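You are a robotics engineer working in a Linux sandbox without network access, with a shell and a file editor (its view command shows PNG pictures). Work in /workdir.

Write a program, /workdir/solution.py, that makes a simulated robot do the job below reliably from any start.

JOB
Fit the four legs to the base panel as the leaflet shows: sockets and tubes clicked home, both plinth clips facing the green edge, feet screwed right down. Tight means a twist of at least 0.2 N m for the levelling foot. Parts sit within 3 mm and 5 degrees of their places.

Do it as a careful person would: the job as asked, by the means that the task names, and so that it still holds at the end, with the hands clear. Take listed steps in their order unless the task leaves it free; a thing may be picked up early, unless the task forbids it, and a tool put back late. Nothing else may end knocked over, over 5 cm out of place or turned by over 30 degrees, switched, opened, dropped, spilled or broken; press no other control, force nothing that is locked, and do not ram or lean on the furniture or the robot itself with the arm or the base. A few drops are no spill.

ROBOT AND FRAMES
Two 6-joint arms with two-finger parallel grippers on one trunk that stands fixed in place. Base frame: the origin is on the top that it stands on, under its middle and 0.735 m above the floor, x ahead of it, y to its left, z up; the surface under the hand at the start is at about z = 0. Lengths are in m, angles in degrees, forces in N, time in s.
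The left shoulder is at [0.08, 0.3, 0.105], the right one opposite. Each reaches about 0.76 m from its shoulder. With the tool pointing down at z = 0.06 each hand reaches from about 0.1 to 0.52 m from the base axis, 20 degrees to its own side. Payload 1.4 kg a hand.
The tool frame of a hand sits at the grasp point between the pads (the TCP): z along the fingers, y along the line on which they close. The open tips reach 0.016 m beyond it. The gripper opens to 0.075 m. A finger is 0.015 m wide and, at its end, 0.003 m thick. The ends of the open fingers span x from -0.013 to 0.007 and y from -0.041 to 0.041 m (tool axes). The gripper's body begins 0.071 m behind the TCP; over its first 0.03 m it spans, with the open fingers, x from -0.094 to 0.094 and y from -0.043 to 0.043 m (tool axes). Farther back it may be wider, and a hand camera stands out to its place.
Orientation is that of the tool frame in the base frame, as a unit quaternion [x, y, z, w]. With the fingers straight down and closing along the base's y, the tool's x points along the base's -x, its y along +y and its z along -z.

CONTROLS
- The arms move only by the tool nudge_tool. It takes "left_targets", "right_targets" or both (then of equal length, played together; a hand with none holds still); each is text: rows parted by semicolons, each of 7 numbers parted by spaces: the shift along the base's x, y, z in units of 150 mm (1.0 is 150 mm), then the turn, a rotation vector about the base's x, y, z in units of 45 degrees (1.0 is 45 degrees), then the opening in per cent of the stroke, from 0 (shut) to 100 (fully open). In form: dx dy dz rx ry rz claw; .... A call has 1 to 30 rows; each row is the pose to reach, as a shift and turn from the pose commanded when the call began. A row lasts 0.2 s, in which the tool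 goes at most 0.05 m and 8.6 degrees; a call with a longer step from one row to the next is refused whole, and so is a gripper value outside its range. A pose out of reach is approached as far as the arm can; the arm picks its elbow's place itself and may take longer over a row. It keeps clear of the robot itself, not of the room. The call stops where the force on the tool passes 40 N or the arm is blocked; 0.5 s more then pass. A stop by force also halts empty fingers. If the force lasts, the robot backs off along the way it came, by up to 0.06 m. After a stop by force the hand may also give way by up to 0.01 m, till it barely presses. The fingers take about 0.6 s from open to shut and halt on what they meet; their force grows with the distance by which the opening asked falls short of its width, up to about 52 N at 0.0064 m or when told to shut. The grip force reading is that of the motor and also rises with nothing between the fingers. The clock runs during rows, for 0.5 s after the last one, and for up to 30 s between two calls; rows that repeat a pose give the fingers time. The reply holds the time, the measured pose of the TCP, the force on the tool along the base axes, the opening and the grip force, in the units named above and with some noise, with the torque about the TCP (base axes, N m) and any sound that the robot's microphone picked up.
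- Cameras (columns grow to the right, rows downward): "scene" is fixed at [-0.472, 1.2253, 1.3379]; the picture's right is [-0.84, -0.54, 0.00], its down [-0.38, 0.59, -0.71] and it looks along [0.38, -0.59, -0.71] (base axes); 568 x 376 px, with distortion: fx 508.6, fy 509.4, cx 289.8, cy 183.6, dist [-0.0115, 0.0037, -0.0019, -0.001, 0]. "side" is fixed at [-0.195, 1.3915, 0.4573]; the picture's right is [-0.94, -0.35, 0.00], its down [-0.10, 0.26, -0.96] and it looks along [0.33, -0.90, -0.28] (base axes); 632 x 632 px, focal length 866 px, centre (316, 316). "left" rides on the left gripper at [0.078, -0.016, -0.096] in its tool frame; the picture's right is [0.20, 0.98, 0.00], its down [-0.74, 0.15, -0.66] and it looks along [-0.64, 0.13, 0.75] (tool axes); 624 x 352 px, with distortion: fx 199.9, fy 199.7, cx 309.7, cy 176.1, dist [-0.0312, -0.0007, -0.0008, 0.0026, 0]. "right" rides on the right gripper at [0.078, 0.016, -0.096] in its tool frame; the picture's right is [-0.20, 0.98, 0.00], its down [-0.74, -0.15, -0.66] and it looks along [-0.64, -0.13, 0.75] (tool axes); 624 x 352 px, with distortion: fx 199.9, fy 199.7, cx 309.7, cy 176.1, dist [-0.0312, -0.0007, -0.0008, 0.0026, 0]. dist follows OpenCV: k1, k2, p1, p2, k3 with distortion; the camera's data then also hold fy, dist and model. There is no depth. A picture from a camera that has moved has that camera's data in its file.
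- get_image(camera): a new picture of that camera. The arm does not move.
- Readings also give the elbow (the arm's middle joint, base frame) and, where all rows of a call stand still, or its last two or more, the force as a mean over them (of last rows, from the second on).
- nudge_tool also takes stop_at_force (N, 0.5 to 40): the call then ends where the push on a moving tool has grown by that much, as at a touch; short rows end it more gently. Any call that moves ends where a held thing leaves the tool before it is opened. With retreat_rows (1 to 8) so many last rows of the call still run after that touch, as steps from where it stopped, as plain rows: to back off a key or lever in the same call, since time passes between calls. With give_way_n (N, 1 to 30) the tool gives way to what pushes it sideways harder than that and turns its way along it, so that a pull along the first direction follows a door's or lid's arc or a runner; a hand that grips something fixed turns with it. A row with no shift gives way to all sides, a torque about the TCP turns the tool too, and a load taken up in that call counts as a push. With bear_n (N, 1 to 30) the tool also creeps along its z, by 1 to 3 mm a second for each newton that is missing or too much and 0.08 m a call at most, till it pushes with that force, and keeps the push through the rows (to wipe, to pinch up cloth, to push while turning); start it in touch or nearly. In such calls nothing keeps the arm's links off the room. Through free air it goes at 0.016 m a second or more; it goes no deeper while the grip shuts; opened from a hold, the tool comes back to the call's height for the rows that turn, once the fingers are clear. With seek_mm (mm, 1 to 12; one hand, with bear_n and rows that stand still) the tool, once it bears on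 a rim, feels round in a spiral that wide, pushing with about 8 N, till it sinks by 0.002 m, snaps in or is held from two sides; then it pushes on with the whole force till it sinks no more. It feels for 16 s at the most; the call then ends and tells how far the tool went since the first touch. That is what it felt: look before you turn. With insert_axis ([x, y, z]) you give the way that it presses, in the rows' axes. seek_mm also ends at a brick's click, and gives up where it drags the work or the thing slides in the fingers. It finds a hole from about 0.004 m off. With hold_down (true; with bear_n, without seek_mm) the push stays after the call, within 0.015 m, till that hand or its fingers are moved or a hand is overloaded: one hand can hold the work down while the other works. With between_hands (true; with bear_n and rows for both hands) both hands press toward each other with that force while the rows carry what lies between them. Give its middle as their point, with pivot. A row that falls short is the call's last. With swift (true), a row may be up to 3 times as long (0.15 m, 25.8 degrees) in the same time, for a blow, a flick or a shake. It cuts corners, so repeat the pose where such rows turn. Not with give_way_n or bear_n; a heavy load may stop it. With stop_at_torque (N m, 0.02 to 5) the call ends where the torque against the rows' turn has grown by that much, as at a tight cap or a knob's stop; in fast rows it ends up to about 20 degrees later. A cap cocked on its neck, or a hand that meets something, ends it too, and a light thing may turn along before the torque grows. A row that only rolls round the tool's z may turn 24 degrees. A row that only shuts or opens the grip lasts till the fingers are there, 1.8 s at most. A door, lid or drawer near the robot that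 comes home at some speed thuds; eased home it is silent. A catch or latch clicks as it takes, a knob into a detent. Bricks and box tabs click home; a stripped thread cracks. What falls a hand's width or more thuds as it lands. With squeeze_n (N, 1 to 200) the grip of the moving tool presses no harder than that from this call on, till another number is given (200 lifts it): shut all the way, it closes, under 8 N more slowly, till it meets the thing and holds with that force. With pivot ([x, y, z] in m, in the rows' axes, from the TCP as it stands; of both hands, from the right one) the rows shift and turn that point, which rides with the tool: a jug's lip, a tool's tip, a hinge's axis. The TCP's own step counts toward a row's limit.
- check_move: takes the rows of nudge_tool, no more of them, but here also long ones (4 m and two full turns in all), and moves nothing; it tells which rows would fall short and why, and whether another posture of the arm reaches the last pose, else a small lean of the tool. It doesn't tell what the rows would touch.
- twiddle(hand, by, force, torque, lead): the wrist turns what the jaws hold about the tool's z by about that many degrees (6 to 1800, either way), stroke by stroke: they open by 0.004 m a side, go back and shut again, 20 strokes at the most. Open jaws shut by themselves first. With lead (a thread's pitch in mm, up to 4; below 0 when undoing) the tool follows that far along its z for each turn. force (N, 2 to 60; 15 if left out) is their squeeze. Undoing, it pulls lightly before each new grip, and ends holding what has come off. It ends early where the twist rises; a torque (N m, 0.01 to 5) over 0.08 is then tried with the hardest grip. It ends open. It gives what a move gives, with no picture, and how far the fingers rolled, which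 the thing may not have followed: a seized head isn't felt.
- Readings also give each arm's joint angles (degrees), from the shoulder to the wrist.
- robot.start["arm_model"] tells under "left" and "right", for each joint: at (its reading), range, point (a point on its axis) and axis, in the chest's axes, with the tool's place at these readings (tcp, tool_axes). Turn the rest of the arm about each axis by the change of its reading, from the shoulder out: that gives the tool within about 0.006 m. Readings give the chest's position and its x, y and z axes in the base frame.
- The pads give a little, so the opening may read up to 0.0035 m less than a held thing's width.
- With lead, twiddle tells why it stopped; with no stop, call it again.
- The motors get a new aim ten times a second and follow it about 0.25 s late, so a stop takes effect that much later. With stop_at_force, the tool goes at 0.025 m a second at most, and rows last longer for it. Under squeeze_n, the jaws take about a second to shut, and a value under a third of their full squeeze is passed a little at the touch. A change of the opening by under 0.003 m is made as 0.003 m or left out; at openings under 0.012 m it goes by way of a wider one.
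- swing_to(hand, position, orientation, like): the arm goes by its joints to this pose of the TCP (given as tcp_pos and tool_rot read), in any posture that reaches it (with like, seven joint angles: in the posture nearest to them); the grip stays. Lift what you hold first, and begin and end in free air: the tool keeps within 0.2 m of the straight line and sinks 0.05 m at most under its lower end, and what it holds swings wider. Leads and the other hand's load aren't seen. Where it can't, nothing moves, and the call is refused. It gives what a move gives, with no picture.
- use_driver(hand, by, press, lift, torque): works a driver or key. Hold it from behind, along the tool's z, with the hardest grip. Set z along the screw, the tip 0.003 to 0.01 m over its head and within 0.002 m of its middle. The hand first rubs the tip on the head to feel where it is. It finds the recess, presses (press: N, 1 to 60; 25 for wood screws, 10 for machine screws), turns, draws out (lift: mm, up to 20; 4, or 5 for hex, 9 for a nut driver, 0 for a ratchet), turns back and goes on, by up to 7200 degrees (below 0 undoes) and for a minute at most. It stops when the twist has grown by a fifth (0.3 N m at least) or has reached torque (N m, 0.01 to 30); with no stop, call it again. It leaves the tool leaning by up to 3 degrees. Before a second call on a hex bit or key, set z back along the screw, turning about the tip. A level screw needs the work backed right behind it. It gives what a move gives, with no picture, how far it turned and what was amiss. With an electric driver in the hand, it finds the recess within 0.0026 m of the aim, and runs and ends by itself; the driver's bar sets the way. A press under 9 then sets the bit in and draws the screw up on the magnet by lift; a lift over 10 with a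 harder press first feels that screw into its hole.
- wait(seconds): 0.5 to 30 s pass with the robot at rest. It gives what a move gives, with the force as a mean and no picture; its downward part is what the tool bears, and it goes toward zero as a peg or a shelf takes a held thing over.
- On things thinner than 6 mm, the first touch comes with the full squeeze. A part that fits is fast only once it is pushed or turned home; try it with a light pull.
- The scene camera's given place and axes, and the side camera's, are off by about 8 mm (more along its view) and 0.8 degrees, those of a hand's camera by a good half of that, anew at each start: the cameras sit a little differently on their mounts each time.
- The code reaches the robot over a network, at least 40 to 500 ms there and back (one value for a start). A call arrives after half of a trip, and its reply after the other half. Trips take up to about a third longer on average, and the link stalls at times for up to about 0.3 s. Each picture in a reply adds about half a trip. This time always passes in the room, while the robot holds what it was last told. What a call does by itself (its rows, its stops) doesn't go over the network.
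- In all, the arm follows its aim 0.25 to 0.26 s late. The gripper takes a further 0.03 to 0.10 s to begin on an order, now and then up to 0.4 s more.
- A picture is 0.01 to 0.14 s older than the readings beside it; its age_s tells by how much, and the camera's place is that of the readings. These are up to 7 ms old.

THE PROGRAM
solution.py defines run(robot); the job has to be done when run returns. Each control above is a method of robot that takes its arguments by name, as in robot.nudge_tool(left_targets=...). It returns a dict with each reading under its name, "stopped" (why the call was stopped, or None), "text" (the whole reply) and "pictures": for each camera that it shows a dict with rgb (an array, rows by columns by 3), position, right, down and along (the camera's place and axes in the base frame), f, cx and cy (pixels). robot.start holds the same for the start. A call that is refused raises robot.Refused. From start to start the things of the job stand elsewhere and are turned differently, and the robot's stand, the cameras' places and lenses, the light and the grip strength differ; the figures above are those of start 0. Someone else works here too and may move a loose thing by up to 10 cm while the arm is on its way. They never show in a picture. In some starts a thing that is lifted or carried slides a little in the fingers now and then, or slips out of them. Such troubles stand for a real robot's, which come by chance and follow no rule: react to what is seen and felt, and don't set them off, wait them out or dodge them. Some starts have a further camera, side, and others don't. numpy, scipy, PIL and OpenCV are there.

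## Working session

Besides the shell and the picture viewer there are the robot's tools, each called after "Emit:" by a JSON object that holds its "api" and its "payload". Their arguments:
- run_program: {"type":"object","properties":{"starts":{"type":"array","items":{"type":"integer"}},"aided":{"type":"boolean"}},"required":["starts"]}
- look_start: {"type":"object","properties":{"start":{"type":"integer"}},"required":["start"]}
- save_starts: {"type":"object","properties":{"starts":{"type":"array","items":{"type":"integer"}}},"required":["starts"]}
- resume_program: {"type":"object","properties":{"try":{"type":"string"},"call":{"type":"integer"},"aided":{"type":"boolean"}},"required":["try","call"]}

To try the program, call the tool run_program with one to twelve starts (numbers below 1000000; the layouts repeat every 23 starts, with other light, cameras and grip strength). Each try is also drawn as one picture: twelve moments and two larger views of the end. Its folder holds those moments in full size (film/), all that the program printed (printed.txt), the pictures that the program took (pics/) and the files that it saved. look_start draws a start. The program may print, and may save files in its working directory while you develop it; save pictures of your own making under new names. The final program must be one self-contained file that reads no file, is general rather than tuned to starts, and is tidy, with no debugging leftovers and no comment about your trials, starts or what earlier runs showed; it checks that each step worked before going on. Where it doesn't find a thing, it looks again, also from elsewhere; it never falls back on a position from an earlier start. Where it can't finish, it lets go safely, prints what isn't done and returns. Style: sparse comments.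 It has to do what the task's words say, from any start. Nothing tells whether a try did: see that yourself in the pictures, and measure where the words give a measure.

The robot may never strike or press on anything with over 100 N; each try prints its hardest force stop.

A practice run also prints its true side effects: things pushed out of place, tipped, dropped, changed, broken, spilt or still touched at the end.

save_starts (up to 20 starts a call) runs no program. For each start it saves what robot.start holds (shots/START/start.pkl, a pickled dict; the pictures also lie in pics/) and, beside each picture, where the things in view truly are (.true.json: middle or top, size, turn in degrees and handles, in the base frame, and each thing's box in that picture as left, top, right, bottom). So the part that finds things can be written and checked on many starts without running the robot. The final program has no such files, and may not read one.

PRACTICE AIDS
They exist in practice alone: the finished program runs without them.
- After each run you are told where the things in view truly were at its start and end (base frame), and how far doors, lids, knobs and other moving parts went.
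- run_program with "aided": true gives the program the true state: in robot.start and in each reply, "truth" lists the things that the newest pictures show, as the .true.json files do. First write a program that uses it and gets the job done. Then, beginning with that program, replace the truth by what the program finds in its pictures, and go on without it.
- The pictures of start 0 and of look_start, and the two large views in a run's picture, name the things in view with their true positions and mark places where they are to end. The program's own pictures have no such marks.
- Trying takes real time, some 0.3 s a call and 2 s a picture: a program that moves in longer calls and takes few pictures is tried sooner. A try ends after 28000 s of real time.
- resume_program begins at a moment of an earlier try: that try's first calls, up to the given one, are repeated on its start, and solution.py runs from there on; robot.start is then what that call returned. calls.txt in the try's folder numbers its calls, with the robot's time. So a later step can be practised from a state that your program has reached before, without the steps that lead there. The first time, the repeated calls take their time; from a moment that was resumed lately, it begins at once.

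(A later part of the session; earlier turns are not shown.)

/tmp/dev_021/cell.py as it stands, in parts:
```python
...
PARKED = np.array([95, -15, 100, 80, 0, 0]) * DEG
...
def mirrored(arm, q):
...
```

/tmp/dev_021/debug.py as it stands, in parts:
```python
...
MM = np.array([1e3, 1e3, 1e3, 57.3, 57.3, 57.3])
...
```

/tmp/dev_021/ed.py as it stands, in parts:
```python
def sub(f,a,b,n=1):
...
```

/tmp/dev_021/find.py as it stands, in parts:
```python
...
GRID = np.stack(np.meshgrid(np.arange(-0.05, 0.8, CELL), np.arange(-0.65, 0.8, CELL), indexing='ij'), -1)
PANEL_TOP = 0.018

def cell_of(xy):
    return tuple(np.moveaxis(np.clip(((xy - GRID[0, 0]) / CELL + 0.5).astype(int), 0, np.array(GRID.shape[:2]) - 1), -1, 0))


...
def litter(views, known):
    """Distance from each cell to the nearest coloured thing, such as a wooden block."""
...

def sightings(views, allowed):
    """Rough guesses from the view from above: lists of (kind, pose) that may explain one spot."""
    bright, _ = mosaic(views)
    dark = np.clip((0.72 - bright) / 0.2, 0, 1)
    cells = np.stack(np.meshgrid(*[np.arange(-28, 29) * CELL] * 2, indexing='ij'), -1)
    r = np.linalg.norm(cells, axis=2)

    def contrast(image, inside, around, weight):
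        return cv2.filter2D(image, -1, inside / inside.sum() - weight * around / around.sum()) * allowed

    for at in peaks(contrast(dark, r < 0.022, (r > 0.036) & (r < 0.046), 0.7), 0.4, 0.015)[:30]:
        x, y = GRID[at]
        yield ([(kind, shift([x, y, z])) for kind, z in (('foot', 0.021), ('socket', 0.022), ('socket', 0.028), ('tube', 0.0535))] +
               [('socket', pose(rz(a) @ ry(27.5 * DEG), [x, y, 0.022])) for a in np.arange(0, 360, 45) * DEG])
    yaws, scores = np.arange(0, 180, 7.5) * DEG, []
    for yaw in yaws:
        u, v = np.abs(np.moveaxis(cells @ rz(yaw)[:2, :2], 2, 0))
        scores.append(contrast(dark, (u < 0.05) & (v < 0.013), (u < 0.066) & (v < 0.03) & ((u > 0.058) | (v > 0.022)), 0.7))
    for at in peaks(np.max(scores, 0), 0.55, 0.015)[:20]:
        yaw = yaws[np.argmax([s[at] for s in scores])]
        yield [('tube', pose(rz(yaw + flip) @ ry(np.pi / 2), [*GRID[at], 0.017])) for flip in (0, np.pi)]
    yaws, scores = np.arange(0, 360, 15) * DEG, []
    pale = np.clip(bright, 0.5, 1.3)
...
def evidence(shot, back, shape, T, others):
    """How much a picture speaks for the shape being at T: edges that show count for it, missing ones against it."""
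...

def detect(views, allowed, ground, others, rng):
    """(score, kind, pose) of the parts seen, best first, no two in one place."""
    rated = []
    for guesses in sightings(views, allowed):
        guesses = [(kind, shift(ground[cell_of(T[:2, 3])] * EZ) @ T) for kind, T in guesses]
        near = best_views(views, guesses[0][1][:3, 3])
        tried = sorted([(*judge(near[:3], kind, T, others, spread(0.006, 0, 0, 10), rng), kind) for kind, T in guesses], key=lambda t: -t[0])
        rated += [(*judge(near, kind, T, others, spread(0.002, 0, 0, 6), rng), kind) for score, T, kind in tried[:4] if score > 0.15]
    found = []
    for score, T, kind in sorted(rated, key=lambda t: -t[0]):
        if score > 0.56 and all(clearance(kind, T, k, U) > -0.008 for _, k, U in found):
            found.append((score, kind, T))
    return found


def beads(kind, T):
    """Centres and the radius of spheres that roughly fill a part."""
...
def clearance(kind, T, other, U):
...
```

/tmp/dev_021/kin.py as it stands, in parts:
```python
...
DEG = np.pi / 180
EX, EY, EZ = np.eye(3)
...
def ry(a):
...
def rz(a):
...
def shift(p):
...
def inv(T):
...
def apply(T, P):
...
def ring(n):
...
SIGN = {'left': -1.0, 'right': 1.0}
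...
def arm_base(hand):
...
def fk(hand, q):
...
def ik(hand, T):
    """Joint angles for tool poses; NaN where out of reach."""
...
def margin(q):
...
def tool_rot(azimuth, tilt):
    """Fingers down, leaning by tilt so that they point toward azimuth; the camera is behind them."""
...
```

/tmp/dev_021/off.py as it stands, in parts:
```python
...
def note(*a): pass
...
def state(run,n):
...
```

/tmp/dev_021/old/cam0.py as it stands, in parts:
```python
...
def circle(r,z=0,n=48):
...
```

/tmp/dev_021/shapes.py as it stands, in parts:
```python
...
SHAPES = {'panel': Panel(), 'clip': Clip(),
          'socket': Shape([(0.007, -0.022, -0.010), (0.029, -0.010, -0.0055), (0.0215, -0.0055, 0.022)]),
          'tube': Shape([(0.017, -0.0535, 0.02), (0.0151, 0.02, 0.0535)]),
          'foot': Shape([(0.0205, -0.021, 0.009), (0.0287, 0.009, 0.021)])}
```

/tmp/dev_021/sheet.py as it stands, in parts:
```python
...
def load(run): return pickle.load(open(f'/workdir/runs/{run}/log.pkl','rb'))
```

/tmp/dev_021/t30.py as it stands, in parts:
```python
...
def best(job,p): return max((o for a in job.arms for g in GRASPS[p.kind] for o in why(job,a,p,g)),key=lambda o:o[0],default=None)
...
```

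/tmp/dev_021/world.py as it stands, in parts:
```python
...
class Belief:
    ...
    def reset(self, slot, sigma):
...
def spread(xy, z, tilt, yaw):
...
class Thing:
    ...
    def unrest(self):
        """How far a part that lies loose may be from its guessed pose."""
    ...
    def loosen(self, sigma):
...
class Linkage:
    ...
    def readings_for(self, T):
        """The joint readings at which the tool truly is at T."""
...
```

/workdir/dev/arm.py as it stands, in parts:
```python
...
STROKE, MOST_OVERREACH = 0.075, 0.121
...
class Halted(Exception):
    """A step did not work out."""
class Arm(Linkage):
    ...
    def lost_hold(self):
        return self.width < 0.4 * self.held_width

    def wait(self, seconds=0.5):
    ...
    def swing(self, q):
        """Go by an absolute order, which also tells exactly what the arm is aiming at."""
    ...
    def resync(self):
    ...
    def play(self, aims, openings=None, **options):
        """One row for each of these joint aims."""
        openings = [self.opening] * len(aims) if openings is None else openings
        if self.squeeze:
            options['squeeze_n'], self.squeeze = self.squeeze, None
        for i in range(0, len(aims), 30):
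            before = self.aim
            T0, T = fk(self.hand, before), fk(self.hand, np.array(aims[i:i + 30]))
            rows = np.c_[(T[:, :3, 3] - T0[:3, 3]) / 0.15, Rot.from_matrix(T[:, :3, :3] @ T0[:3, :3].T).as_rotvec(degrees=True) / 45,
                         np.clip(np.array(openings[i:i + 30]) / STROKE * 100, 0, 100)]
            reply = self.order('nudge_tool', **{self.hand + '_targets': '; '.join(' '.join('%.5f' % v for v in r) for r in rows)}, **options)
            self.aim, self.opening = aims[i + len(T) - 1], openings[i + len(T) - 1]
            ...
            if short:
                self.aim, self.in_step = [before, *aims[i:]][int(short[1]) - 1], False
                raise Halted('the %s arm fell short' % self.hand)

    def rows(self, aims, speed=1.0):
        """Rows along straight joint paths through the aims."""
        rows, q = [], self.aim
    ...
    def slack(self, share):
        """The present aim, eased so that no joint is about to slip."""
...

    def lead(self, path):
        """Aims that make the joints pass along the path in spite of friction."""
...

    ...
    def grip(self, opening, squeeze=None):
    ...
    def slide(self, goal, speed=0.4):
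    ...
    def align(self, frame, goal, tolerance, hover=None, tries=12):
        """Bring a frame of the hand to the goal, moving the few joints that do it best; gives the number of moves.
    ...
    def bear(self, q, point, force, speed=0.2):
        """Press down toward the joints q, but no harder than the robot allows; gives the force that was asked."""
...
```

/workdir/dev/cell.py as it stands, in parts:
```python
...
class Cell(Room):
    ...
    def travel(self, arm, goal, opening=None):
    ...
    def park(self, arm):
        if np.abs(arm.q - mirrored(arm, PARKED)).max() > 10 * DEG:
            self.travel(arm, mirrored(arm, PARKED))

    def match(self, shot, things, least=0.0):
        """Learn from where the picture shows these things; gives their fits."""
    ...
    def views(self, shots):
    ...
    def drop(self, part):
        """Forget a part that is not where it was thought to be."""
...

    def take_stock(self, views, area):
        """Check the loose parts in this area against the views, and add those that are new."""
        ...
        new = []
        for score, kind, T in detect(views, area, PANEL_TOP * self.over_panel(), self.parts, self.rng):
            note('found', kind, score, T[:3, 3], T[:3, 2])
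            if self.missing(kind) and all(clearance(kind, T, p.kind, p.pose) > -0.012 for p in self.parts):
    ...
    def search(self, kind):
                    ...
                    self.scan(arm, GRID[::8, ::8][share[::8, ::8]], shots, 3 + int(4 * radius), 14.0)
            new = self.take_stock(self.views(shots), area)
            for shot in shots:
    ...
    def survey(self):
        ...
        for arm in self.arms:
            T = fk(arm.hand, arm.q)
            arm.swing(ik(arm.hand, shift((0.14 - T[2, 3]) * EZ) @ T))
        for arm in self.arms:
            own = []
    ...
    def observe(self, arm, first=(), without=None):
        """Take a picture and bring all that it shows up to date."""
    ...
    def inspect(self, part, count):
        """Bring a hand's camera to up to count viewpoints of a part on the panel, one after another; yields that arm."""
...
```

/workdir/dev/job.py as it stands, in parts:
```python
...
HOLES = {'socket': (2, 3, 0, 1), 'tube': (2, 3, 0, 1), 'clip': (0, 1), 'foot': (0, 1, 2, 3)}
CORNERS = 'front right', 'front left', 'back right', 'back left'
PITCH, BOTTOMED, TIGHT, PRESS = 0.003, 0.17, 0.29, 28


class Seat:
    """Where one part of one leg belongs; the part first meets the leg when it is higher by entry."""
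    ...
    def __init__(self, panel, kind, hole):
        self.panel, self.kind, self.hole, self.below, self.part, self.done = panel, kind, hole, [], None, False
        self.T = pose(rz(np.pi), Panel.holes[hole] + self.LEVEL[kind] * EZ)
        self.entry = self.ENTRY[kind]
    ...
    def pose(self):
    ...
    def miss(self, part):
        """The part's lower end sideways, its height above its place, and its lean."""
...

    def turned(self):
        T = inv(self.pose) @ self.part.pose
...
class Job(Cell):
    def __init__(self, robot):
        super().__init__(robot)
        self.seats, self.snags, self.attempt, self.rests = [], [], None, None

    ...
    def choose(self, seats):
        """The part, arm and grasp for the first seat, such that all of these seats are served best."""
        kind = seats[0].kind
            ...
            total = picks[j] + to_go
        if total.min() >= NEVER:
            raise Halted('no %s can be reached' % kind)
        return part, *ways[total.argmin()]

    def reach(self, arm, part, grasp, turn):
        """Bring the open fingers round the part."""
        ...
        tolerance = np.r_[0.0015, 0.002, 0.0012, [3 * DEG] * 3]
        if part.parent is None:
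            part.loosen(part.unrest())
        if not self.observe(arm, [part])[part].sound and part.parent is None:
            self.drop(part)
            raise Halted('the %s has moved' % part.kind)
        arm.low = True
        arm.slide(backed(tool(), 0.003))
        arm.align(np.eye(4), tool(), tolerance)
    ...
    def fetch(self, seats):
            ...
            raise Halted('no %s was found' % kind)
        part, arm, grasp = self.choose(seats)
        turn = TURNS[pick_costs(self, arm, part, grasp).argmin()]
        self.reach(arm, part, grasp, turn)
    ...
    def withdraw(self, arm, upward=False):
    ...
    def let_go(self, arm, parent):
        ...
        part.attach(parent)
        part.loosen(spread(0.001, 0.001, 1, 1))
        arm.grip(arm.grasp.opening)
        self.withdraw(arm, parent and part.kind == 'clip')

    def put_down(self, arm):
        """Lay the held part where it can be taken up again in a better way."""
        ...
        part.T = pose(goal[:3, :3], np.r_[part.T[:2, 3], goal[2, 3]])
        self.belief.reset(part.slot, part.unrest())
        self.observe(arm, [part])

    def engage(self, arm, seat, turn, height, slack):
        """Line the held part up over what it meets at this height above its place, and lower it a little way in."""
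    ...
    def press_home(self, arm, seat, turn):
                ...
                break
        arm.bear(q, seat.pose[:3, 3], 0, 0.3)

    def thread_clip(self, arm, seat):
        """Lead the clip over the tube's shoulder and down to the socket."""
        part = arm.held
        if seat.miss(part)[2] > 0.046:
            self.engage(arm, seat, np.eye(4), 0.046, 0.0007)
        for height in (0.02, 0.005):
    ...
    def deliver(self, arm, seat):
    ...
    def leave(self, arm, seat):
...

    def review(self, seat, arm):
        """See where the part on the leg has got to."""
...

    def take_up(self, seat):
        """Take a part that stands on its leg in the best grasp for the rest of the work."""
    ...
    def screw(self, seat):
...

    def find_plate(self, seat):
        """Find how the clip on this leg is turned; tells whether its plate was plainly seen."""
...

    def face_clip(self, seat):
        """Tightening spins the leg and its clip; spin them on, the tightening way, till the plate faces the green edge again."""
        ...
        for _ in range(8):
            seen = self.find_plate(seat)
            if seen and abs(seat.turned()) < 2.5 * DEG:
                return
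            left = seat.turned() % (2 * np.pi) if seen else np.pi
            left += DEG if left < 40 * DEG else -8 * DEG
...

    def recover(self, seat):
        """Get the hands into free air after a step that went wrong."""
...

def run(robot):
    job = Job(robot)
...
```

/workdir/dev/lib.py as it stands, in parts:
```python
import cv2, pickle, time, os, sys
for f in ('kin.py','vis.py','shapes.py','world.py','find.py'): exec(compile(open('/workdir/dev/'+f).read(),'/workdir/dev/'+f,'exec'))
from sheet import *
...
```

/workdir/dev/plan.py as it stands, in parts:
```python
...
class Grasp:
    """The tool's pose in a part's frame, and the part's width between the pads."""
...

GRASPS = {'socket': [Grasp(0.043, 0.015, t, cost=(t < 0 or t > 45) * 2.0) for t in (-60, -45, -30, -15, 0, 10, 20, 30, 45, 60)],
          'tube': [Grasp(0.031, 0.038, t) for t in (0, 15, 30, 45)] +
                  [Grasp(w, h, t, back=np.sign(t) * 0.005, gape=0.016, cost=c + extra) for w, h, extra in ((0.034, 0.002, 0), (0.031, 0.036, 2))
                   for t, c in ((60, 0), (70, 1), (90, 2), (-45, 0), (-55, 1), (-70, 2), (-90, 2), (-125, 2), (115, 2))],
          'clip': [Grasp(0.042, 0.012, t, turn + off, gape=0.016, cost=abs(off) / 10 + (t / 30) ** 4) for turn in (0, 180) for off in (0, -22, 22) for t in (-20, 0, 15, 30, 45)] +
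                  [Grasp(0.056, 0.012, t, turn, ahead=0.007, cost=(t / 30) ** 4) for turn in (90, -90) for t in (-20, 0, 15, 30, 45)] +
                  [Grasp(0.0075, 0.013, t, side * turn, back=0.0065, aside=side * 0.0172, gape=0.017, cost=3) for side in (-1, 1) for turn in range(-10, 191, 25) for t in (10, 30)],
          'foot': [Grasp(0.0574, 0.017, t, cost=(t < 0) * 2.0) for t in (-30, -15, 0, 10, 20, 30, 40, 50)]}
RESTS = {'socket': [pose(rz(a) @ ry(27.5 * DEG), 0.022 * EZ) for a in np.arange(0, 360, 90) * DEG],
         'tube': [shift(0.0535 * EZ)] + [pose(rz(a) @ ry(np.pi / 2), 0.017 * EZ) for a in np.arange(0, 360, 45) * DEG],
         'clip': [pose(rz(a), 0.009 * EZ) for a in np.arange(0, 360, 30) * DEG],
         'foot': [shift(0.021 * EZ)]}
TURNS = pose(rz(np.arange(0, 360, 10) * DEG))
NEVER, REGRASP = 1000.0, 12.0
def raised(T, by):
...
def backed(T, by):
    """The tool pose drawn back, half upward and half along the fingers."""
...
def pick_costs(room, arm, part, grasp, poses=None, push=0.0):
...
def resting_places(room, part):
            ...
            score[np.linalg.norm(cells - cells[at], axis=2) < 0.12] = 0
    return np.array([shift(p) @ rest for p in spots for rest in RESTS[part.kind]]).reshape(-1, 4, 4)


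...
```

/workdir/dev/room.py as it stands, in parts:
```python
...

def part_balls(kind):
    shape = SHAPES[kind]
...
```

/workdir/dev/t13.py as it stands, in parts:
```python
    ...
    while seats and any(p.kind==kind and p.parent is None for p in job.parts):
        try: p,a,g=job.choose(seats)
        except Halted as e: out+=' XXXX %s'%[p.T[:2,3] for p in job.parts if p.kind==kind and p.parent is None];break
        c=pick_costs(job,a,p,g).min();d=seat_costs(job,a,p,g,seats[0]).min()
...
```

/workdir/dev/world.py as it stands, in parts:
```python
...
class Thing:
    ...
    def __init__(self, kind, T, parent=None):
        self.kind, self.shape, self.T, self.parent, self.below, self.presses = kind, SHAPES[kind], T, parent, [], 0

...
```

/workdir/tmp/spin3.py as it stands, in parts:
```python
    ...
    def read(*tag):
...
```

```bash
cp -r /workdir/dev /tmp/dev_022; cd /workdir/dev; cat > /tmp/e1.py <<'E'
from ed import sub
# arm
sub('arm.py', """        return self.width < 0.4 * self.held_width
""", """        \"\"\"Whether the held part is gone; near other things the fingers may have closed on one of those instead.\"\"\"
        return self.held and self.width < max(0.4 * self.held_width, self.low * (self.grasp.width - 0.007))
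""")
sub('arm.py', """                raise Halted('the %s arm fell short' % self.hand)
""", """                raise Halted('the %s arm fell short' % self.hand)
            if self.lost_hold():
                raise Halted('the %s slipped out' % self.held.kind)
""")
sub('arm.py', """    def lead(self, path):""", """    def ease(self):
        \"\"\"Stop pressing on anything.\"\"\"
        aim = self.slack(1.0)
        if np.abs(aim - self.aim).max() > 0.5 * DEG:
            self.play(self.rows([aim], 0.6) + [aim])

    def lead(self, path):""")
# find
sub('find.py', """def sightings(views, allowed):
    \"\"\"Rough guesses from the view from above: lists of (kind, pose) that may explain one spot.\"\"\"
""", """def sightings(views, allowed, fallen):
    \"\"\"Rough guesses from the view from above: lists of (kind, pose) that may explain one spot. The fallen kinds may lie any way up.\"\"\"
""")
sub('find.py', """        x, y = GRID[at]
        yield ([(kind, shift([x, y, z])) for kind, z in (('foot', 0.021), ('socket', 0.022), ('socket', 0.028), ('tube', 0.0535))] +
               [('socket', pose(rz(a) @ ry(27.5 * DEG), [x, y, 0.022])) for a in np.arange(0, 360, 45) * DEG])
""", """        yield [(kind, shift([*GRID[at], 0]) @ T) for kind in UPRIGHT for T in UPRIGHT[kind] + OVERTURNED[kind] * (kind in fallen)]
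""")
sub('find.py', """def cell_of(xy):""", """def lying(tilt, height, ways=1):
    \"\"\"Poses on a level top, with the axis tilted by so many degrees in so many directions.\"\"\"
    return list(pose(rz(np.arange(ways) * 2 * np.pi / ways) @ ry(tilt * DEG), height * EZ))


UPRIGHT = {'foot': lying(0, 0.021), 'socket': lying(0, 0.022) + lying(0, 0.028) + lying(27.5, 0.022, 8), 'tube': lying(0, 0.0535)}
OVERTURNED = {'foot': lying(180, 0.021) + lying(74.7, 0.0253, 12), 'socket': lying(180, 0.022) + lying(105.3, 0.0265, 12), 'tube': lying(180, 0.0535)}


def cell_of(xy):""")
sub('find.py', "def detect(views, allowed, ground, others, rng):", "def detect(views, allowed, ground, others, fallen, rng):")
sub('find.py', "in sightings(views, allowed):", "in sightings(views, allowed, fallen):")
# cell
sub('cell.py', "def take_stock(self, views, area):", "def take_stock(self, views, area, fallen=()):")
sub('cell.py', "self.parts, self.rng):\n            note('found'", "self.parts, fallen, self.rng):\n            note('found'")
sub('cell.py', "new = self.take_stock(self.views(shots), area)", "new = self.take_stock(self.views(shots), area, [kind])")
sub('cell.py', """            T = fk(arm.hand, arm.q)
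            arm.swing(ik(arm.hand, shift((0.14 - T[2, 3]) * EZ) @ T))
""", """            T = fk(arm.hand, arm.q)
            arm.swing(ik(arm.hand, raised(T, max(0.14 - T[2, 3], 0))))
""")
# plan
sub('plan.py', """          'foot': [Grasp(0.0574, 0.017, t, cost=(t < 0) * 2.0) for t in (-30, -15, 0, 10, 20, 30, 40, 50)]}
RESTS = {'socket': [pose(rz(a) @ ry(27.5 * DEG), 0.022 * EZ) for a in np.arange(0, 360, 90) * DEG],
         'tube': [shift(0.0535 * EZ)] + [pose(rz(a) @ ry(np.pi / 2), 0.017 * EZ) for a in np.arange(0, 360, 45) * DEG],
         'clip': [pose(rz(a), 0.009 * EZ) for a in np.arange(0, 360, 30) * DEG],
         'foot': [shift(0.021 * EZ)]}
""", """          'foot': [Grasp(0.0574, 0.017, t, cost=(t < 0) * 2.0) for t in (-30, -15, 0, 10, 20, 30, 40, 50)] +
                  [Grasp(0.041, -0.016, t) for t in (-135, -126, 126, 135)]}
RESTS = {'socket': lying(27.5, 0.022, 4), 'tube': lying(0, 0.0535) + lying(90, 0.017, 8), 'clip': lying(0, 0.009, 12), 'foot': lying(0, 0.021)}
SIDE_RESTS = {'socket': lying(105.3, 0.0265, 8), 'foot': lying(88, 0.0287, 8)}
""")
sub('plan.py', """for t in (-60, -45, -30, -15, 0, 10, 20, 30, 45, 60)],
""", """for t in (-60, -45, -30, -15, 0, 10, 20, 30, 45, 60)] +
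                    [Grasp(0.058, -0.008, t) for t in (-150, -135, 135, 150)],
""")
sub('plan.py', """    return np.array([shift(p) @ rest for p in spots for rest in RESTS[part.kind]]).reshape(-1, 4, 4)
""", """    rests = RESTS[part.kind] + SIDE_RESTS.get(part.kind, []) * int(part.pose[2, 2] < -0.5)
    return np.array([shift(p) @ rest for p in spots for rest in rests]).reshape(-1, 4, 4)
""")
open('plan.py','a').write('''

def pushes(room, part, rng, way=0.04, count=1500):
    """Ways to push a part with the shut fingers to where it is easier to grip: (cost, arm, tool at the start, tool at the end)."""
    headings, points = ring(12), apply(part.pose, part_balls(part.kind)[:, :3])
    moved = shift(way * headings) @ part.pose
    after = np.min([pick_costs(room, arm, part, grasp, moved).min(1) for arm in room.arms for grasp in GRASPS[part.kind]], 0)
    for i, T in enumerate(moved):
        swept = beads(part.kind, T)
        crowded = any(clearance(part.kind, T, p.kind, p.pose) < 0.005 for p in room.parts if p is not part)
        after[i] += REGRASP * (crowded + 2 * (room.litter[cell_of(swept[0][:, :2])].min() < swept[1]) * (points[:, 2].min() < PANEL_TOP / 2))
    k = rng.integers(len(headings), size=count)
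    azimuth, tilt, roll = rng.uniform([-180, 0, -180], [180, 50, 180], (count, 3)).T * DEG
    R, behind = tool_rot(azimuth, tilt) @ rz(roll), ((part.pose[:3, 3] - points) @ headings.T).max(0)[k, None] + 0.016
    start = pose(R, np.r_[part.pose[:2, 3], points[:, 2].min() + 0.012] - behind * headings[k] - 0.016 * R[..., 2])
    end = shift((way + 0.016) * headings[k]) @ start
    options = []
    for arm in room.arms:
        Q = arm.readings_for(np.array([backed(start, 0.055), start, end, backed(end, 0.055)]))
        for i in np.flatnonzero((margin(Q).min(0) > 5 * DEG) & (after[k] < NEVER)):
            gap = min(room.clearance(arm, Q[:2, i], 0.0, resting=True).min(), room.clearance(arm, Q[2:, i], 0.0, skip=[part], resting=True).min())
            if gap > 0.003:
                options.append((after[k[i]] + (max(0.016 - gap, 0) / 0.005) ** 2, arm, start[i], end[i]))
    return options
''')
E
python3 /tmp/e1.py; export OMP_NUM_THREADS=1 OPENBLAS_NUM_THREADS=1; cat > t37.py <<'E'
from off import *
job=state('21_22',180)
job.arms[0].other,job.arms[1].other=job.arms[::-1]
for a in job.arms: a.q=mirrored(a,PARKED)
p=[p for p in job.parts if p.kind=='socket' and p.parent is None][0];print(p.T.round(3))
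t0=time.time();O=sorted(pushes(job,p,job.rng),key=lambda o:o[0]);print(len(O),time.time()-t0)
for c,a,s,e in O[:12]: print('%.1f'%c,a.hand,s[:3,3],e[:3,3]-s[:3,3],s[:3,2],a.readings_for(s)/DEG)
E
python3 t37.py
```

```text
[[-0.828 -0.357 -0.431  0.149]
 [ 0.313 -0.934  0.172  0.332]
 [-0.464  0.007  0.886  0.022]
 [ 0.     0.     0.     1.   ]]Traceback (most recent call last):
  File "/tmp/e1.py", line 1, in <module>
    from ed import sub
ModuleNotFoundError: No module named 'ed'
Traceback (most recent call last):
  File "/workdir/dev/t37.py", line 6, in <module>
    t0=time.time();O=sorted(pushes(job,p,job.rng),key=lambda o:o[0]);print(len(O),time.time()-t0)
                            ^^^^^^
NameError: name 'pushes' is not defined
```

```bash
cd /workdir/dev; export OMP_NUM_THREADS=1 OPENBLAS_NUM_THREADS=1 PYTHONPATH=/workdir/dev; python3 /tmp/e1.py; python3 t37.py
```

```text
Traceback (most recent call last):
  File "/workdir/dev/t37.py", line 1, in <module>
    from off import *
  File "/workdir/dev/off.py", line 2, in <module>
    for f in 'kin vis shapes world find arm room cell plan job'.split(): exec(compile(open('/workdir/dev/%s.py'%f).read(),'/workdir/dev/%s.py'%f,'exec'))
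                                                                         ~~~~^^^^^^^^^^^^^^^^^^^^^^^^^^^^^^^^^^^^^^^^^^^^^^^^^^^^^^^^^^^^^^^^^^^^^^^^^^^^
  File "/workdir/dev/kin.py", line 3, in <module>
    import cv2
ModuleNotFoundError: No module named 'cv2'
```

```bash
cd /workdir/dev; export OMP_NUM_THREADS=1 OPENBLAS_NUM_THREADS=1; echo $PYTHONPATH; grep -c "def pushes" plan.py; python3 t37.py
```

```text
1
[[-0.828 -0.357 -0.431  0.149]
 [ 0.313 -0.934  0.172  0.332]
 [-0.464  0.007  0.886  0.022]
 [ 0.     0.     0.     1.   ]]
0 2.3125641345977783
```

```bash
cd /workdir/dev; export OMP_NUM_THREADS=1 OPENBLAS_NUM_THREADS=1; cat > t38.py <<'E'
from off import *
job=state('21_22',180)
job.arms[0].other,job.arms[1].other=job.arms[::-1]
for a in job.arms: a.q=mirrored(a,PARKED)
part=[p for p in job.parts if p.kind=='socket' and p.parent is None][0];room=job;rng=job.rng;count=40000
headings, points = ring(12), apply(part.pose, part_balls(part.kind)[:, :3])
for way in (0.025,0.04,0.06):
    moved = shift(way * headings) @ part.pose
    after = np.min([pick_costs(room, arm, part, grasp, moved).min(1) for arm in room.arms for grasp in GRASPS[part.kind]], 0)
    print(way,after.round())
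way=0.04
k = rng.integers(len(headings), size=count)
azimuth, tilt, roll = rng.uniform([-180, 0, -180], [180, 60, 180], (count, 3)).T * DEG
R, behind = tool_rot(azimuth, tilt) @ rz(roll), ((part.pose[:3, 3] - points) @ headings.T).max(0)[k, None] + 0.016
start = pose(R, np.r_[part.pose[:2, 3], points[:, 2].min() + 0.012] - behind * headings[k] - 0.016 * R[..., 2])
end = shift((way + 0.016) * headings[k]) @ start
for arm in room.arms:
    Q = arm.readings_for(np.array([backed(start, 0.055), start, end, backed(end, 0.055)]))
    ok=margin(Q).min(0)>3*DEG
    for h in range(12):
        I=np.flatnonzero(ok&(k==h))
        if len(I):
            g0=np.minimum(room.clearance(arm,Q[0,I],0.,resting=True),room.clearance(arm,Q[1,I],0.,resting=True))
            g1=np.minimum(room.clearance(arm,Q[2,I],0.,skip=[part],resting=True),room.clearance(arm,Q[3,I],0.,skip=[part],resting=True))
            b=np.minimum(g0,g1).argmax()
            print(arm.hand,15+30*h,len(I),(np.minimum(g0,g1)>.003).sum(),'%.1f %.1f'%(g0[b]*1e3,g1[b]*1e3),(Q[1,I[b]]/DEG).round(),'tilt %.0f'%(tilt[I[b]]/DEG))
E
python3 t38.py
```

```text
0.025 [  32.    9.   11.   37. 1000. 1000. 1000. 1000. 1000. 1000. 1000.   35.]
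0.04 [   6.    4.    5.   35. 1000. 1000. 1000. 1000. 1000.    8.   39.   35.]
0.06 [   4.    2.    9.   13. 1000. 1000. 1000. 1000. 1000.    4.   37.    6.]
left 15 407 0 -20.8 -5.9 [ 35.  -9. 145.  71.  10.  33.] tilt 27
left 45 573 0 -5.2 -5.0 [-11.  -7. 143.  71. -12. -31.] tilt 26
left 75 797 0 -2.1 1.7 [ -5.  -3. 139.  71.  -7. -36.] tilt 25
left 105 983 0 0.0 0.6 [  7.   1. 136.  71.  -3. -48.] tilt 25
left 135 1081 0 0.0 1.6 [  5.   6. 130.  71.  -6. -38.] tilt 25
left 165 1014 0 0.0 1.8 [  6.   9. 127.  71. -10. -34.] tilt 26
left 195 1007 2 8.0 7.4 [ -3.   6. 130.  68. -24. -34.] tilt 31
left 225 939 2 8.4 3.2 [ 12.  -2. 134.  64. -17. -21.] tilt 21
left 255 1035 0 5.5 2.2 [ 22.   5. 131.  70.  -0.  49.] tilt 24
left 285 1001 0 0.2 0.0 [  9.   3. 137.  69. -10.  43.] tilt 28
left 315 878 0 -10.3 0.0 [ 12.   0. 141.  69.  -9.  33.] tilt 28
left 345 584 0 -18.8 -1.4 [ 22.  -1. 141.  70.  -2.  28.] tilt 28
right 15 172 0 -6.1 0.0 [ 76.  49.  82.  -1. -22.  85.] tilt 54
right 45 165 0 3.3 2.5 [ 74.  53.  66.  24. -25.  75.] tilt 44
right 75 155 0 0.0 5.0 [ 75.  45.  78.  20. -13.  90.] tilt 39
right 105 174 0 0.0 0.0 [ 71.  48.  75.  21. -20.  89.] tilt 41
right 135 190 0 0.0 0.0 [ 66.  58.  62.  18. -38.  56.] tilt 54
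right 165 185 0 0.0 0.2 [ 69.  68.  33.  42. -25.  53.] tilt 43
right 195 126 2 5.5 6.1 [ 71.  69.  31.  46. -13.  91.] tilt 36
right 225 105 0 0.1 2.5 [74. 62. 48. 26. -9. 94.] tilt 44
right 255 97 0 -1.0 -6.2 [ 71.  74.  33.  19. -34.  55.] tilt 60
right 285 95 0 -9.3 0.0 [ 76.  65.  45.  25. -18.  92.] tilt 47
right 315 114 0 -9.4 0.0 [ 78.  67.  39.  36. -16.  89.] tilt 41
right 345 190 0 -12.7 0.0 [ 76.  65.  44.  32. -26.  72.] tilt 46
```

```bash
cd /workdir/dev; export OMP_NUM_THREADS=1 OPENBLAS_NUM_THREADS=1; cat > t39.py <<'E'
from off import *
job=state('21_22',180)
im=np.clip(job.litter/0.05*255,0,255).astype(np.uint8);im=np.dstack([im]*3)
for p in job.parts:
    for b in beads(p.kind,p.pose)[0]:
        i,j=cell_of(b[:2]);cv2.circle(im,(int(j),int(i)),7,(0,0,255),1)
for h in SIGN:
    i,j=cell_of(arm_base(h)[:2]);cv2.circle(im,(int(j),int(i)),16,(255,0,0),1)
im=cv2.resize(im[::-1,::-1],None,fx=1.6,fy=1.6)
cv2.imwrite('/workdir/tmp/m.png',im)
E
python3 t39.py; ls /workdir/shots/22/pics
```

```text
000_left.json
000_left.png
000_left.true.json
000_right.json
000_right.png
000_right.true.json
000_scene.json
000_scene.png
000_scene.true.json
000_side.json
000_side.png
000_side.true.json
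```

View /workdir/tmp/m.png

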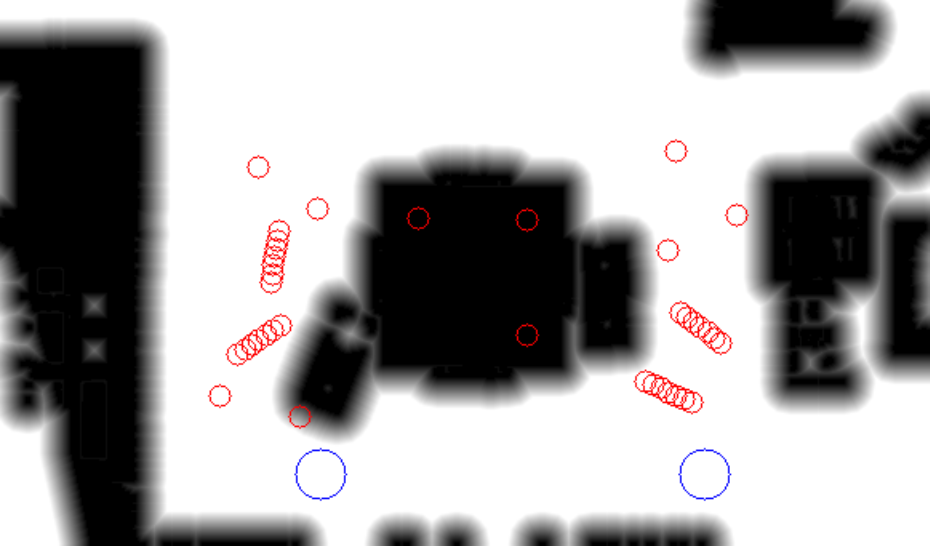

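```bash
cd /workdir/dev; python3 - <<'E'
import cv2
a=cv2.imread('/workdir/shots/22/pics/000_scene.png');b=cv2.imread('/workdir/shots/22/pics/000_side.png')
import json
for f in ('scene','side'):
    for t in json.load(open('/workdir/shots/22/pics/000_%s.true.json'%f))['things']:
        if abs(t['centre'][1]-0.3)<0.1 and t['centre'][0]<0.35: print(f,t)
E
grep -n "fits" /workdir/runs/021_start22/notes.txt | head -12 | cut -c1-120; python3 v.py 21_22:1,2,3,4,5,6 c=2 s=0.6
```

```text
scene {'name': 'leg socket', 'centre': [0.144, 0.332, 0.022], 'size': [0.058, 0.058, 0.044], 'yaw': -81.0, 'tilt': 28, 'foot_top_z': [-0.016, 0.061], 'box': [341, 221, 362, 241]}
scene {'name': 'leg tube', 'centre': [0.265, 0.397, 0.017], 'size': [0.034, 0.034, 0.107], 'yaw': -56.0, 'tilt': 90, 'foot_top_z': [0.0, 0.034], 'box': [308, 257, 347, 284]}
scene {'name': 'leg socket', 'centre': [0.274, 0.255, 0.028], 'size': [0.058, 0.058, 0.044], 'yaw': -112.0, 'tilt': 0, 'foot_top_z': [0.006, 0.05], 'box': [291, 219, 310, 238]}
scene {'name': 'socket block', 'centre': [0.231, 0.272, 0.009], 'size': [0.066, 0.16, 0.018], 'yaw': -112.0, 'tilt': 0, 'foot_top_z': [0.0, 0.018], 'box': [287, 215, 343, 243]}
side {'name': 'leg socket', 'centre': [0.144, 0.332, 0.022], 'size': [0.058, 0.058, 0.044], 'yaw': -81.0, 'tilt': 28, 'foot_top_z': [-0.016, 0.061], 'box': [321, 383, 356, 419]}
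side {'name': 'leg tube', 'centre': [0.265, 0.397, 0.017], 'size': [0.034, 0.034, 0.107], 'yaw': -56.0, 'tilt': 90, 'foot_top_z': [0.0, 0.034], 'box': [243, 388, 269, 426]}
side {'name': 'leg socket', 'centre': [0.274, 0.255, 0.028], 'size': [0.058, 0.058, 0.044], 'yaw': -112.0, 'tilt': 0, 'foot_top_z': [0.006, 0.05], 'box': [273, 362, 306, 387]}
side {'name': 'socket block', 'centre': [0.231, 0.272, 0.009], 'size': [0.066, 0.16, 0.018], 'yaw': -112.0, 'tilt': 0, 'foot_top_z': [0.0, 0.018], 'box': [263, 380, 331, 412]}
5:23 #17 fits v001 p297/1.00/2.2
6:23 #17 fits v002 p267/1.00/1.6
7:23 #17 fits v003 p134/1.00/2.2
8:23 #17 fits v004 p248/1.00/2.5
10:30 #21 fits v005
12:33 #24 fits v006
14:44 #29 fits v007 p110/1.00/1.3
20:68 #45 fits v008 p330/1.00/1.6
21:68 #45 fits v009 p206/1.00/2.0
22:68 #45 fits v010 p330/1.00/1.5
23:68 #45 fits v011 p240/1.00/1.5
25:76 #49 fits v012
```

View /workdir/tmp/m.png

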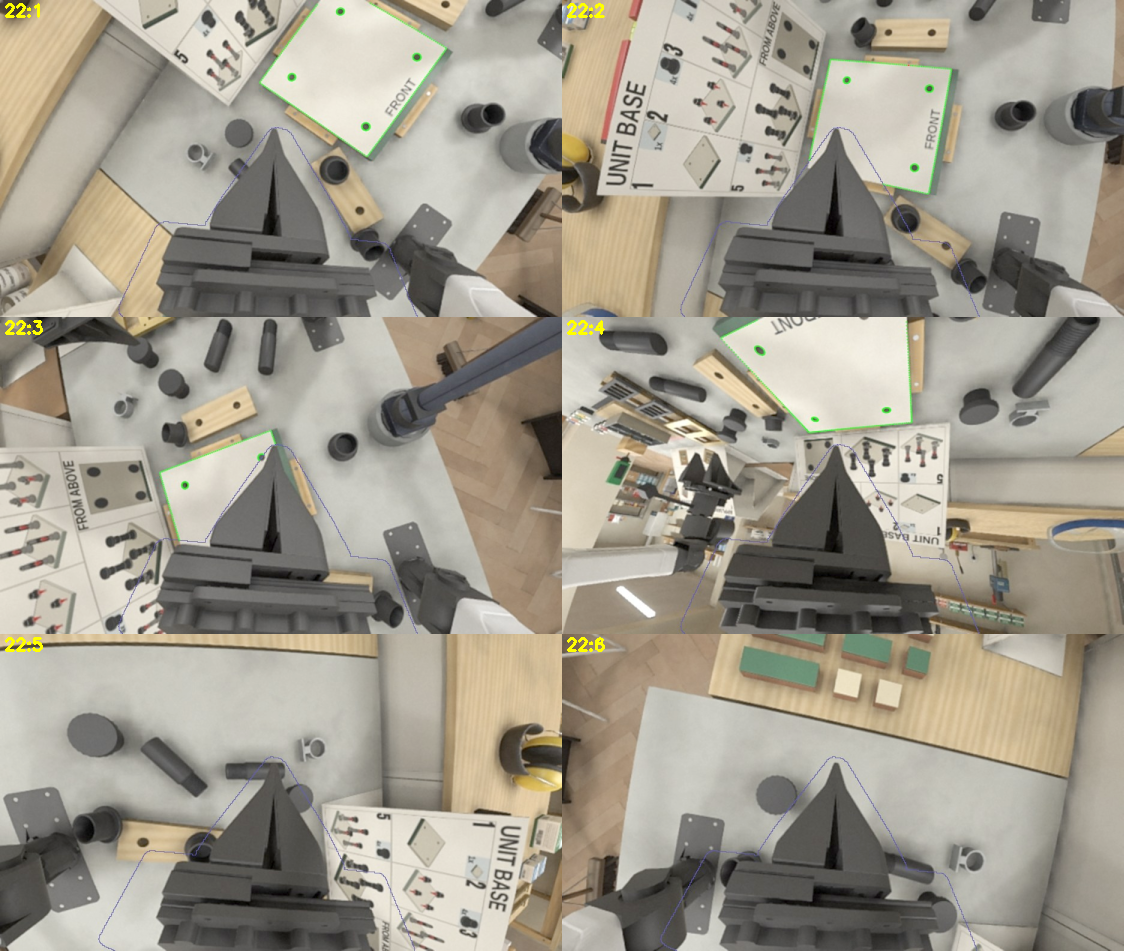

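```bash
cd /workdir/dev; export OMP_NUM_THREADS=1 OPENBLAS_NUM_THREADS=1; python3 - <<'E'
s=open('plan.py').read()
s=s[:s.index('def pushes')]+'''def pushes(room, part, rng, way=0.045, count=40000):
    """Ways to push a part with the shut fingers to where it is easier to grip: (cost, arm, tool at the start, tool at the end)."""
    headings, points = ring(12), apply(part.pose, part_balls(part.kind)[:, :3])
    moved, bottom, top = shift(way * headings) @ part.pose, points[:, 2].min(), points[:, 2].max()
    after = np.min([pick_costs(room, arm, part, grasp, moved).min(1) for arm in room.arms for grasp in GRASPS[part.kind]], 0)
    for i, T in enumerate(moved):
        centres, radius = beads(part.kind, T)
        after[i] += REGRASP * any(clearance(part.kind, T, p.kind, p.pose) < 0.005 for p in room.parts if p is not part)
        after[i] += REGRASP * (bottom < PANEL_TOP / 2) * np.maximum(1 - room.litter[cell_of(centres[:, :2])].min() / radius, 0) * 2
    k = rng.integers(len(headings), size=count)
    azimuth, tilt, roll, level = rng.uniform([-np.pi, 0, -np.pi, bottom + 0.005], [np.pi, 55 * DEG, np.pi, bottom + 0.55 * (top - bottom)], (count, 4)).T
    R, behind = tool_rot(azimuth, tilt) @ rz(roll), ((part.pose[:3, 3] - points) @ headings.T).max(0)[k, None] + 0.014
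    start = pose(R, part.pose[:3, 3] * [1, 1, 0] + level[:, None] * EZ - behind * headings[k] - 0.016 * R[..., 2])
    end = shift((way + 0.014) * headings[k]) @ start
    options = []
    for arm in room.arms:
        Q = arm.readings_for(np.array([start, backed(start, 0.055), end, backed(end, 0.055)]))
        keep = np.flatnonzero((margin(Q).min(0) > 5 * DEG) & (after[k] < after.min() + 2 * REGRASP) & (after[k] < NEVER))[:2500]
        gap = np.ones(len(keep))
        for rows, skip in zip(Q, ([], [], [part], [part])):
            if len(keep):
                gap = np.minimum(gap, room.clearance(arm, rows[keep], 0.0, skip=skip, resting=True))
                keep, gap = keep[gap > 0.002], gap[gap > 0.002]
        options += [(after[k[i]] + (max(0.016 - g, 0) / 0.004) ** 2, arm, start[i], end[i]) for i, g in zip(keep, gap)]
    return options
'''
open('plan.py','w').write(s)
E
python3 t37.py
```

```text
[[-0.828 -0.357 -0.431  0.149]
 [ 0.313 -0.934  0.172  0.332]
 [-0.464  0.007  0.886  0.022]
 [ 0.     0.     0.     1.   ]]
3 2.300374746322632
8.2 right [0.143 0.279 0.035] [0.015 0.057 0.   ] [-0.301  0.705 -0.642] [ 70.491  49.525  72.554  16.214 -31.277  65.724]
13.7 right [0.141 0.278 0.036] [0.015 0.057 0.   ] [-0.183  0.731 -0.657] [ 72.218  44.868  80.672   9.781 -23.403  73.448]
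15.4 right [0.143 0.278 0.036] [0.015 0.057 0.   ] [-0.312  0.751 -0.582] [ 71.135  48.266  73.881  11.111 -32.536  39.823]
```

```bash
cd /workdir/dev; export OMP_NUM_THREADS=1 OPENBLAS_NUM_THREADS=1; python3 - <<'E'
from ed import sub
sub('plan.py','count=40000','count=100000')
sub('job.py', """self.panel, self.kind, self.hole, self.below, self.part, self.done = panel, kind, hole, [], None, False
""", """self.panel, self.kind, self.hole, self.below, self.part = panel, kind, hole, [], None
        self.done, self.unsure, self.presses = False, False, 0
""")
sub('world.py', """self.kind, self.shape, self.T, self.parent, self.below, self.presses = kind, SHAPES[kind], T, parent, [], 0""",
 """self.kind, self.shape, self.T, self.parent, self.below = kind, SHAPES[kind], T, parent, []""")
sub('job.py', """    def turned(self):""", """    def guesses(self, anywhere):
        \"\"\"The poses that the part can have on its leg, in the frame of its place.\"\"\"
        if self.kind == 'clip':
            return np.vstack([pose(rz(np.arange(0, 360, 1.5) * DEG), z * EZ) for z in (0, SHOULDER_HEIGHT)[:1 + anywhere]])
        return shift(np.arange(0, self.entry, 0.0005)[:, None] * EZ)

    def turned(self):""")
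sub('job.py', "PITCH, BOTTOMED, TIGHT, PRESS = 0.003, 0.17, 0.29, 28\n", "PITCH, BOTTOMED, TIGHT, PRESS = 0.003, 0.17, 0.29, 28\nSHOULDER_HEIGHT = 0.046\n")
sub('job.py', """        if seat.miss(part)[2] > 0.046:
            self.engage(arm, seat, np.eye(4), 0.046, 0.0007)""", """        if seat.miss(part)[2] > SHOULDER_HEIGHT:
            self.engage(arm, seat, np.eye(4), SHOULDER_HEIGHT, 0.0007)""")
sub('job.py', "self.seats, self.snags, self.attempt, self.rests = [], [], None, None", "self.seats, self.seat, self.snags, self.attempt, self.rests, self.trouble = [], None, [], None, None, None")
sub('job.py', '''"""The part, arm and grasp for the first seat, such that all of these seats are served best."""''', '''"""The part, arm and grasp for the first seat, such that all of these seats are served best, and the cost of that grasp."""''')
sub('job.py', """        if total.min() >= NEVER:
            raise Halted('no %s can be reached' % kind)
        return part, *ways[total.argmin()]

""", """        return part, *ways[total.argmin()], picks[j, total.argmin()] if total.min() < NEVER else NEVER

    def confirm(self, arm, part):
        \"\"\"See that a loose part is still where it was.\"\"\"
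        part.loosen(part.unrest())
        if not self.observe(arm, [part])[part].sound:
            self.drop(part)
            raise Halted('the %s has moved' % part.kind)

    def shove(self, part, most):
        \"\"\"Push a part that is hard to grip a little way over the table; tells whether there was a way to that costs no more than most.\"\"\"
        options = [o for o in pushes(self, part, self.rng) if o[0] < most]
        if options:
            cost, arm, start, end = min(options, key=lambda o: o[0])
            note('shove', cost, arm.hand, start[:3, 3], end[:3, 3])
            before = part.pose[:3, 3]
            self.park(arm.other)
            self.travel(arm, arm.readings_for(backed(start, 0.055)), 0.0)
            self.confirm(arm, part)
            offset = shift(part.pose[:3, 3] - before)
            self.drop(part)
            arm.low = True
            arm.slide(offset @ start)
            arm.align(np.eye(4), offset @ start, np.r_[[0.002] * 3, [4 * DEG] * 3], tries=4)
            arm.slide(offset @ end, 0.15)
            self.withdraw(arm)
        return bool(options)

""")
sub('job.py', """        if part.parent is None:
            part.loosen(part.unrest())
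        if not self.observe(arm, [part])[part].sound and part.parent is None:
            self.drop(part)
            raise Halted('the %s has moved' % part.kind)
        arm.low = True
""", """        if part.parent is None:
            self.confirm(arm, part)
        else:
            self.observe(arm, [part])
        arm.low = True
""")
sub('job.py', """        part, arm, grasp = self.choose(seats)
""", """        part, arm, grasp, cost = self.choose(seats)
        if cost > 40 and self.shove(part, cost - REGRASP):
            return
        if cost >= NEVER:
            raise Halted('no %s can be reached' % kind)
""")
sub('job.py', """        part.loosen(spread(0.001, 0.001, 1, 1))
        arm.grip(arm.grasp.opening)
""", """        part.loosen(spread(0.001, 0.001, 1, 1))
        arm.ease()
        arm.grip(arm.grasp.opening)
""")
sub('job.py', """        self.belief.reset(part.slot, part.unrest())
        self.observe(arm, [part])
""", """        self.belief.reset(part.slot, part.unrest())
        self.observe(arm, [part])
""")
sub('job.py', """        arm.bear(q, seat.pose[:3, 3], 0, 0.3)
""", """        arm.bear(q, seat.pose[:3, 3], 0, 0.3)
        seat.presses += 1
""")
s=open('job.py').read()
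a,b=s.index('    def review(self'),s.index('    def take_up(self')
s=s[:a]+'''    def locate(self, seat, anywhere=True):
        """Look from up to three sides for where the part is on its leg; tells whether it was plainly seen."""
        part, guesses, scores = seat.part, seat.guesses(anywhere), 0
        others, part.T = [p for p in self.parts if p is not part], seat.T
        for arm in self.inspect(part, 3):
            self.observe(arm, without=part)
            scores = scores + np.array([evidence(arm.shot, inv(arm.camera), part.shape, seat.pose @ guess, others) for guess in guesses])
            part.T = seat.T @ guesses[scores.argmax()]
            self.belief.reset(part.slot, spread(0.0006, 0.0003, 0.5, 2) if part.T[2, 3] == seat.T[2, 3] else spread(0.001, 0.002, 2, 2))
            seen = scores.max() > (np.median(scores) + 15 if part.kind == 'clip' else 0) and self.match(arm.shot, [part])[part].sound
            note('plate', seat.hole, seen, scores.max(), np.median(scores), seat.turned() / DEG, seat.miss(part) * MM[:5])
            note('truth', None, part)
            if seen:
                return True
        return False

    def review(self, seat, arm=None):
        """See where the part on the leg has got to, first with the hand that has just left it."""
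        part = seat.part
        snapped, height = any('snap' in a.heard for a in self.arms), max(seat.miss(part)[2], 0)
        if snapped or part.kind == 'clip' and height < 0.012:
            height = 0.0
        part.T = raised(seat.T @ pose(rz(seat.turned())), height)
        self.belief.reset(part.slot, spread(0.0004, 0.0003, 0.5, 1) if snapped else spread(0.0008, 0.002, 1.2, 1.5))
        seen = arm and self.observe(arm, [part])[part].sound or snapped or self.locate(seat)
        note('left', seen, seat.miss(part) * MM[:5], seat.turned() / DEG)
        note('truth', arm, part)
        seat.unsure = False
        if not seen:
            seat.part = None
            self.drop(part)
        elif part.kind == 'clip':
            seat.done = seat.miss(part)[2] < 0.002
        elif part.kind != 'foot':
            seat.done = snapped or seat.miss(part)[2] < 0.001 and seat.presses > 1

'''+s[b:]
a,b=s.index('    def find_plate(self'),s.index('    def face_clip(self')
s=s[:a]+s[b:]
a=s.index('    def recover(self')
s=s[:a]+'''    def recover(self):
        """Get the hands into free air after a step that went wrong."""
        seat = self.seat
        for arm in self.arms:
            arm.wait()
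            arm.resync()
            part = arm.held
            if arm.lost_hold() and np.linalg.norm(seat.miss(part)[:2]) < 0.015:
                seat.part, part.below = part, seat.below
            if part and part is seat.part:
                self.leave(arm, seat)
            elif arm.lost_hold():
                self.drop(part)
                arm.held = None
            if arm.low:
                arm.low = False
                if arm.held:
                    arm.slide(raised(arm.pose, 0.03))
                else:
                    arm.ease()
                    arm.grip(max(arm.opening, min(arm.width + 0.016, STROKE)))
                    self.withdraw(arm)

    def persist(self, step, done, most):
        """Repeat a step till it is done, recovering from whatever goes wrong."""
        for _ in range(most):
            try:
                self.recover() if self.trouble else step()
                self.trouble = None
            except Halted as why:
                note('TROUBLE', why)
                self.snags += [self.attempt] if self.attempt else []
                self.trouble, self.attempt = why, None
                if self.seat:
                    self.seat.unsure = True
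            if done() and not self.trouble:
                return
        raise Halted(self.trouble or 'gave up on %s' % self.seat)

    def advance(self):
        seat, holder = self.seat, next((arm for arm in self.arms if arm.held), None)
        if holder:
            self.deliver(holder, seat)
        elif seat.part is None:
            self.fetch([s for s in self.seats if s.kind == seat.kind and not s.done])
        elif seat.unsure:
            self.review(seat)
        elif seat.kind == 'foot':
            self.screw(seat)
        else:
            self.take_up(seat)

    def check_clip(self, seat):
        self.seat, seat.done = seat, False
        self.persist(lambda: self.face_clip(seat), lambda: seat.done, 6)

    def work(self):
        if not self.seats:
            self.persist(self.survey, lambda: self.floor == 0, 6)
            self.seats = [Seat(self.panel, kind, hole) for kind, holes in HOLES.items() for hole in holes]
        clips = [s for s in self.seats if s.kind == 'clip']
        for seat in self.seats:
            if not seat.done:
                note('checkpoint', self)
                for arm in self.arms:
                    arm.heard = ''
                self.seat, seat.below = seat, [s.part for s in self.seats if s.hole == seat.hole and s.done]
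                self.persist(self.advance, lambda: seat.done, 30)
                if seat.kind == 'foot' and seat.hole < len(clips):
                    self.check_clip(clips[seat.hole])
        note('checkpoint', self)
        for seat in clips:
            self.check_clip(seat)

    def wind_up(self):
        """Leave the hands empty and clear."""
        def step():
            for arm in self.arms:
                if arm.held:
                    self.put_down(arm)
            for arm in self.arms:
                self.park(arm)

        self.rests = None
        self.persist(step, lambda: all(arm.parked() and not arm.held for arm in self.arms), 8)


'''+s[s.index('def run(robot)'):]
open('job.py','w').write(s)
sub('job.py', """            seen = self.find_plate(seat)
            if seen and abs(seat.turned()) < 2.5 * DEG:
                return
""", """            seen = self.locate(seat, False)
            seat.done = seen and abs(seat.turned()) < 2.5 * DEG
            if seat.done:
                return
""")
sub('job.py', "all(arm.parked() and not arm.held for arm in self.arms)", "all(parked(arm) and not arm.held for arm in self.arms)")
sub('cell.py', "        if np.abs(arm.q - mirrored(arm, PARKED)).max() > 10 * DEG:\n", "        if not parked(arm):\n")
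sub('room.py', "def part_balls(kind):", "def parked(arm):\n    return np.abs(arm.q - mirrored(arm, PARKED)).max() < 10 * DEG\n\n\ndef part_balls(kind):")
E
sed -i 's/try: p,a,g=job.choose(seats)/p,a,g,c=job.choose(seats)/; s/        except Halted as e: out+=/        if c>=NEVER: out+=/' t13.py; python3 t13.py socket 0 0,22,1
```

```text
0  | l-60 36+R12 | l10 0+0 | r10 0+0 | l10 0+0 8s
22  | r30 1+4 | l10 0+0 | r-30 13+4 | l0 0+0 8s
1  | l20 0+0 | l10 0+0 | r10 0+0 | l-15 6+2 5s
```

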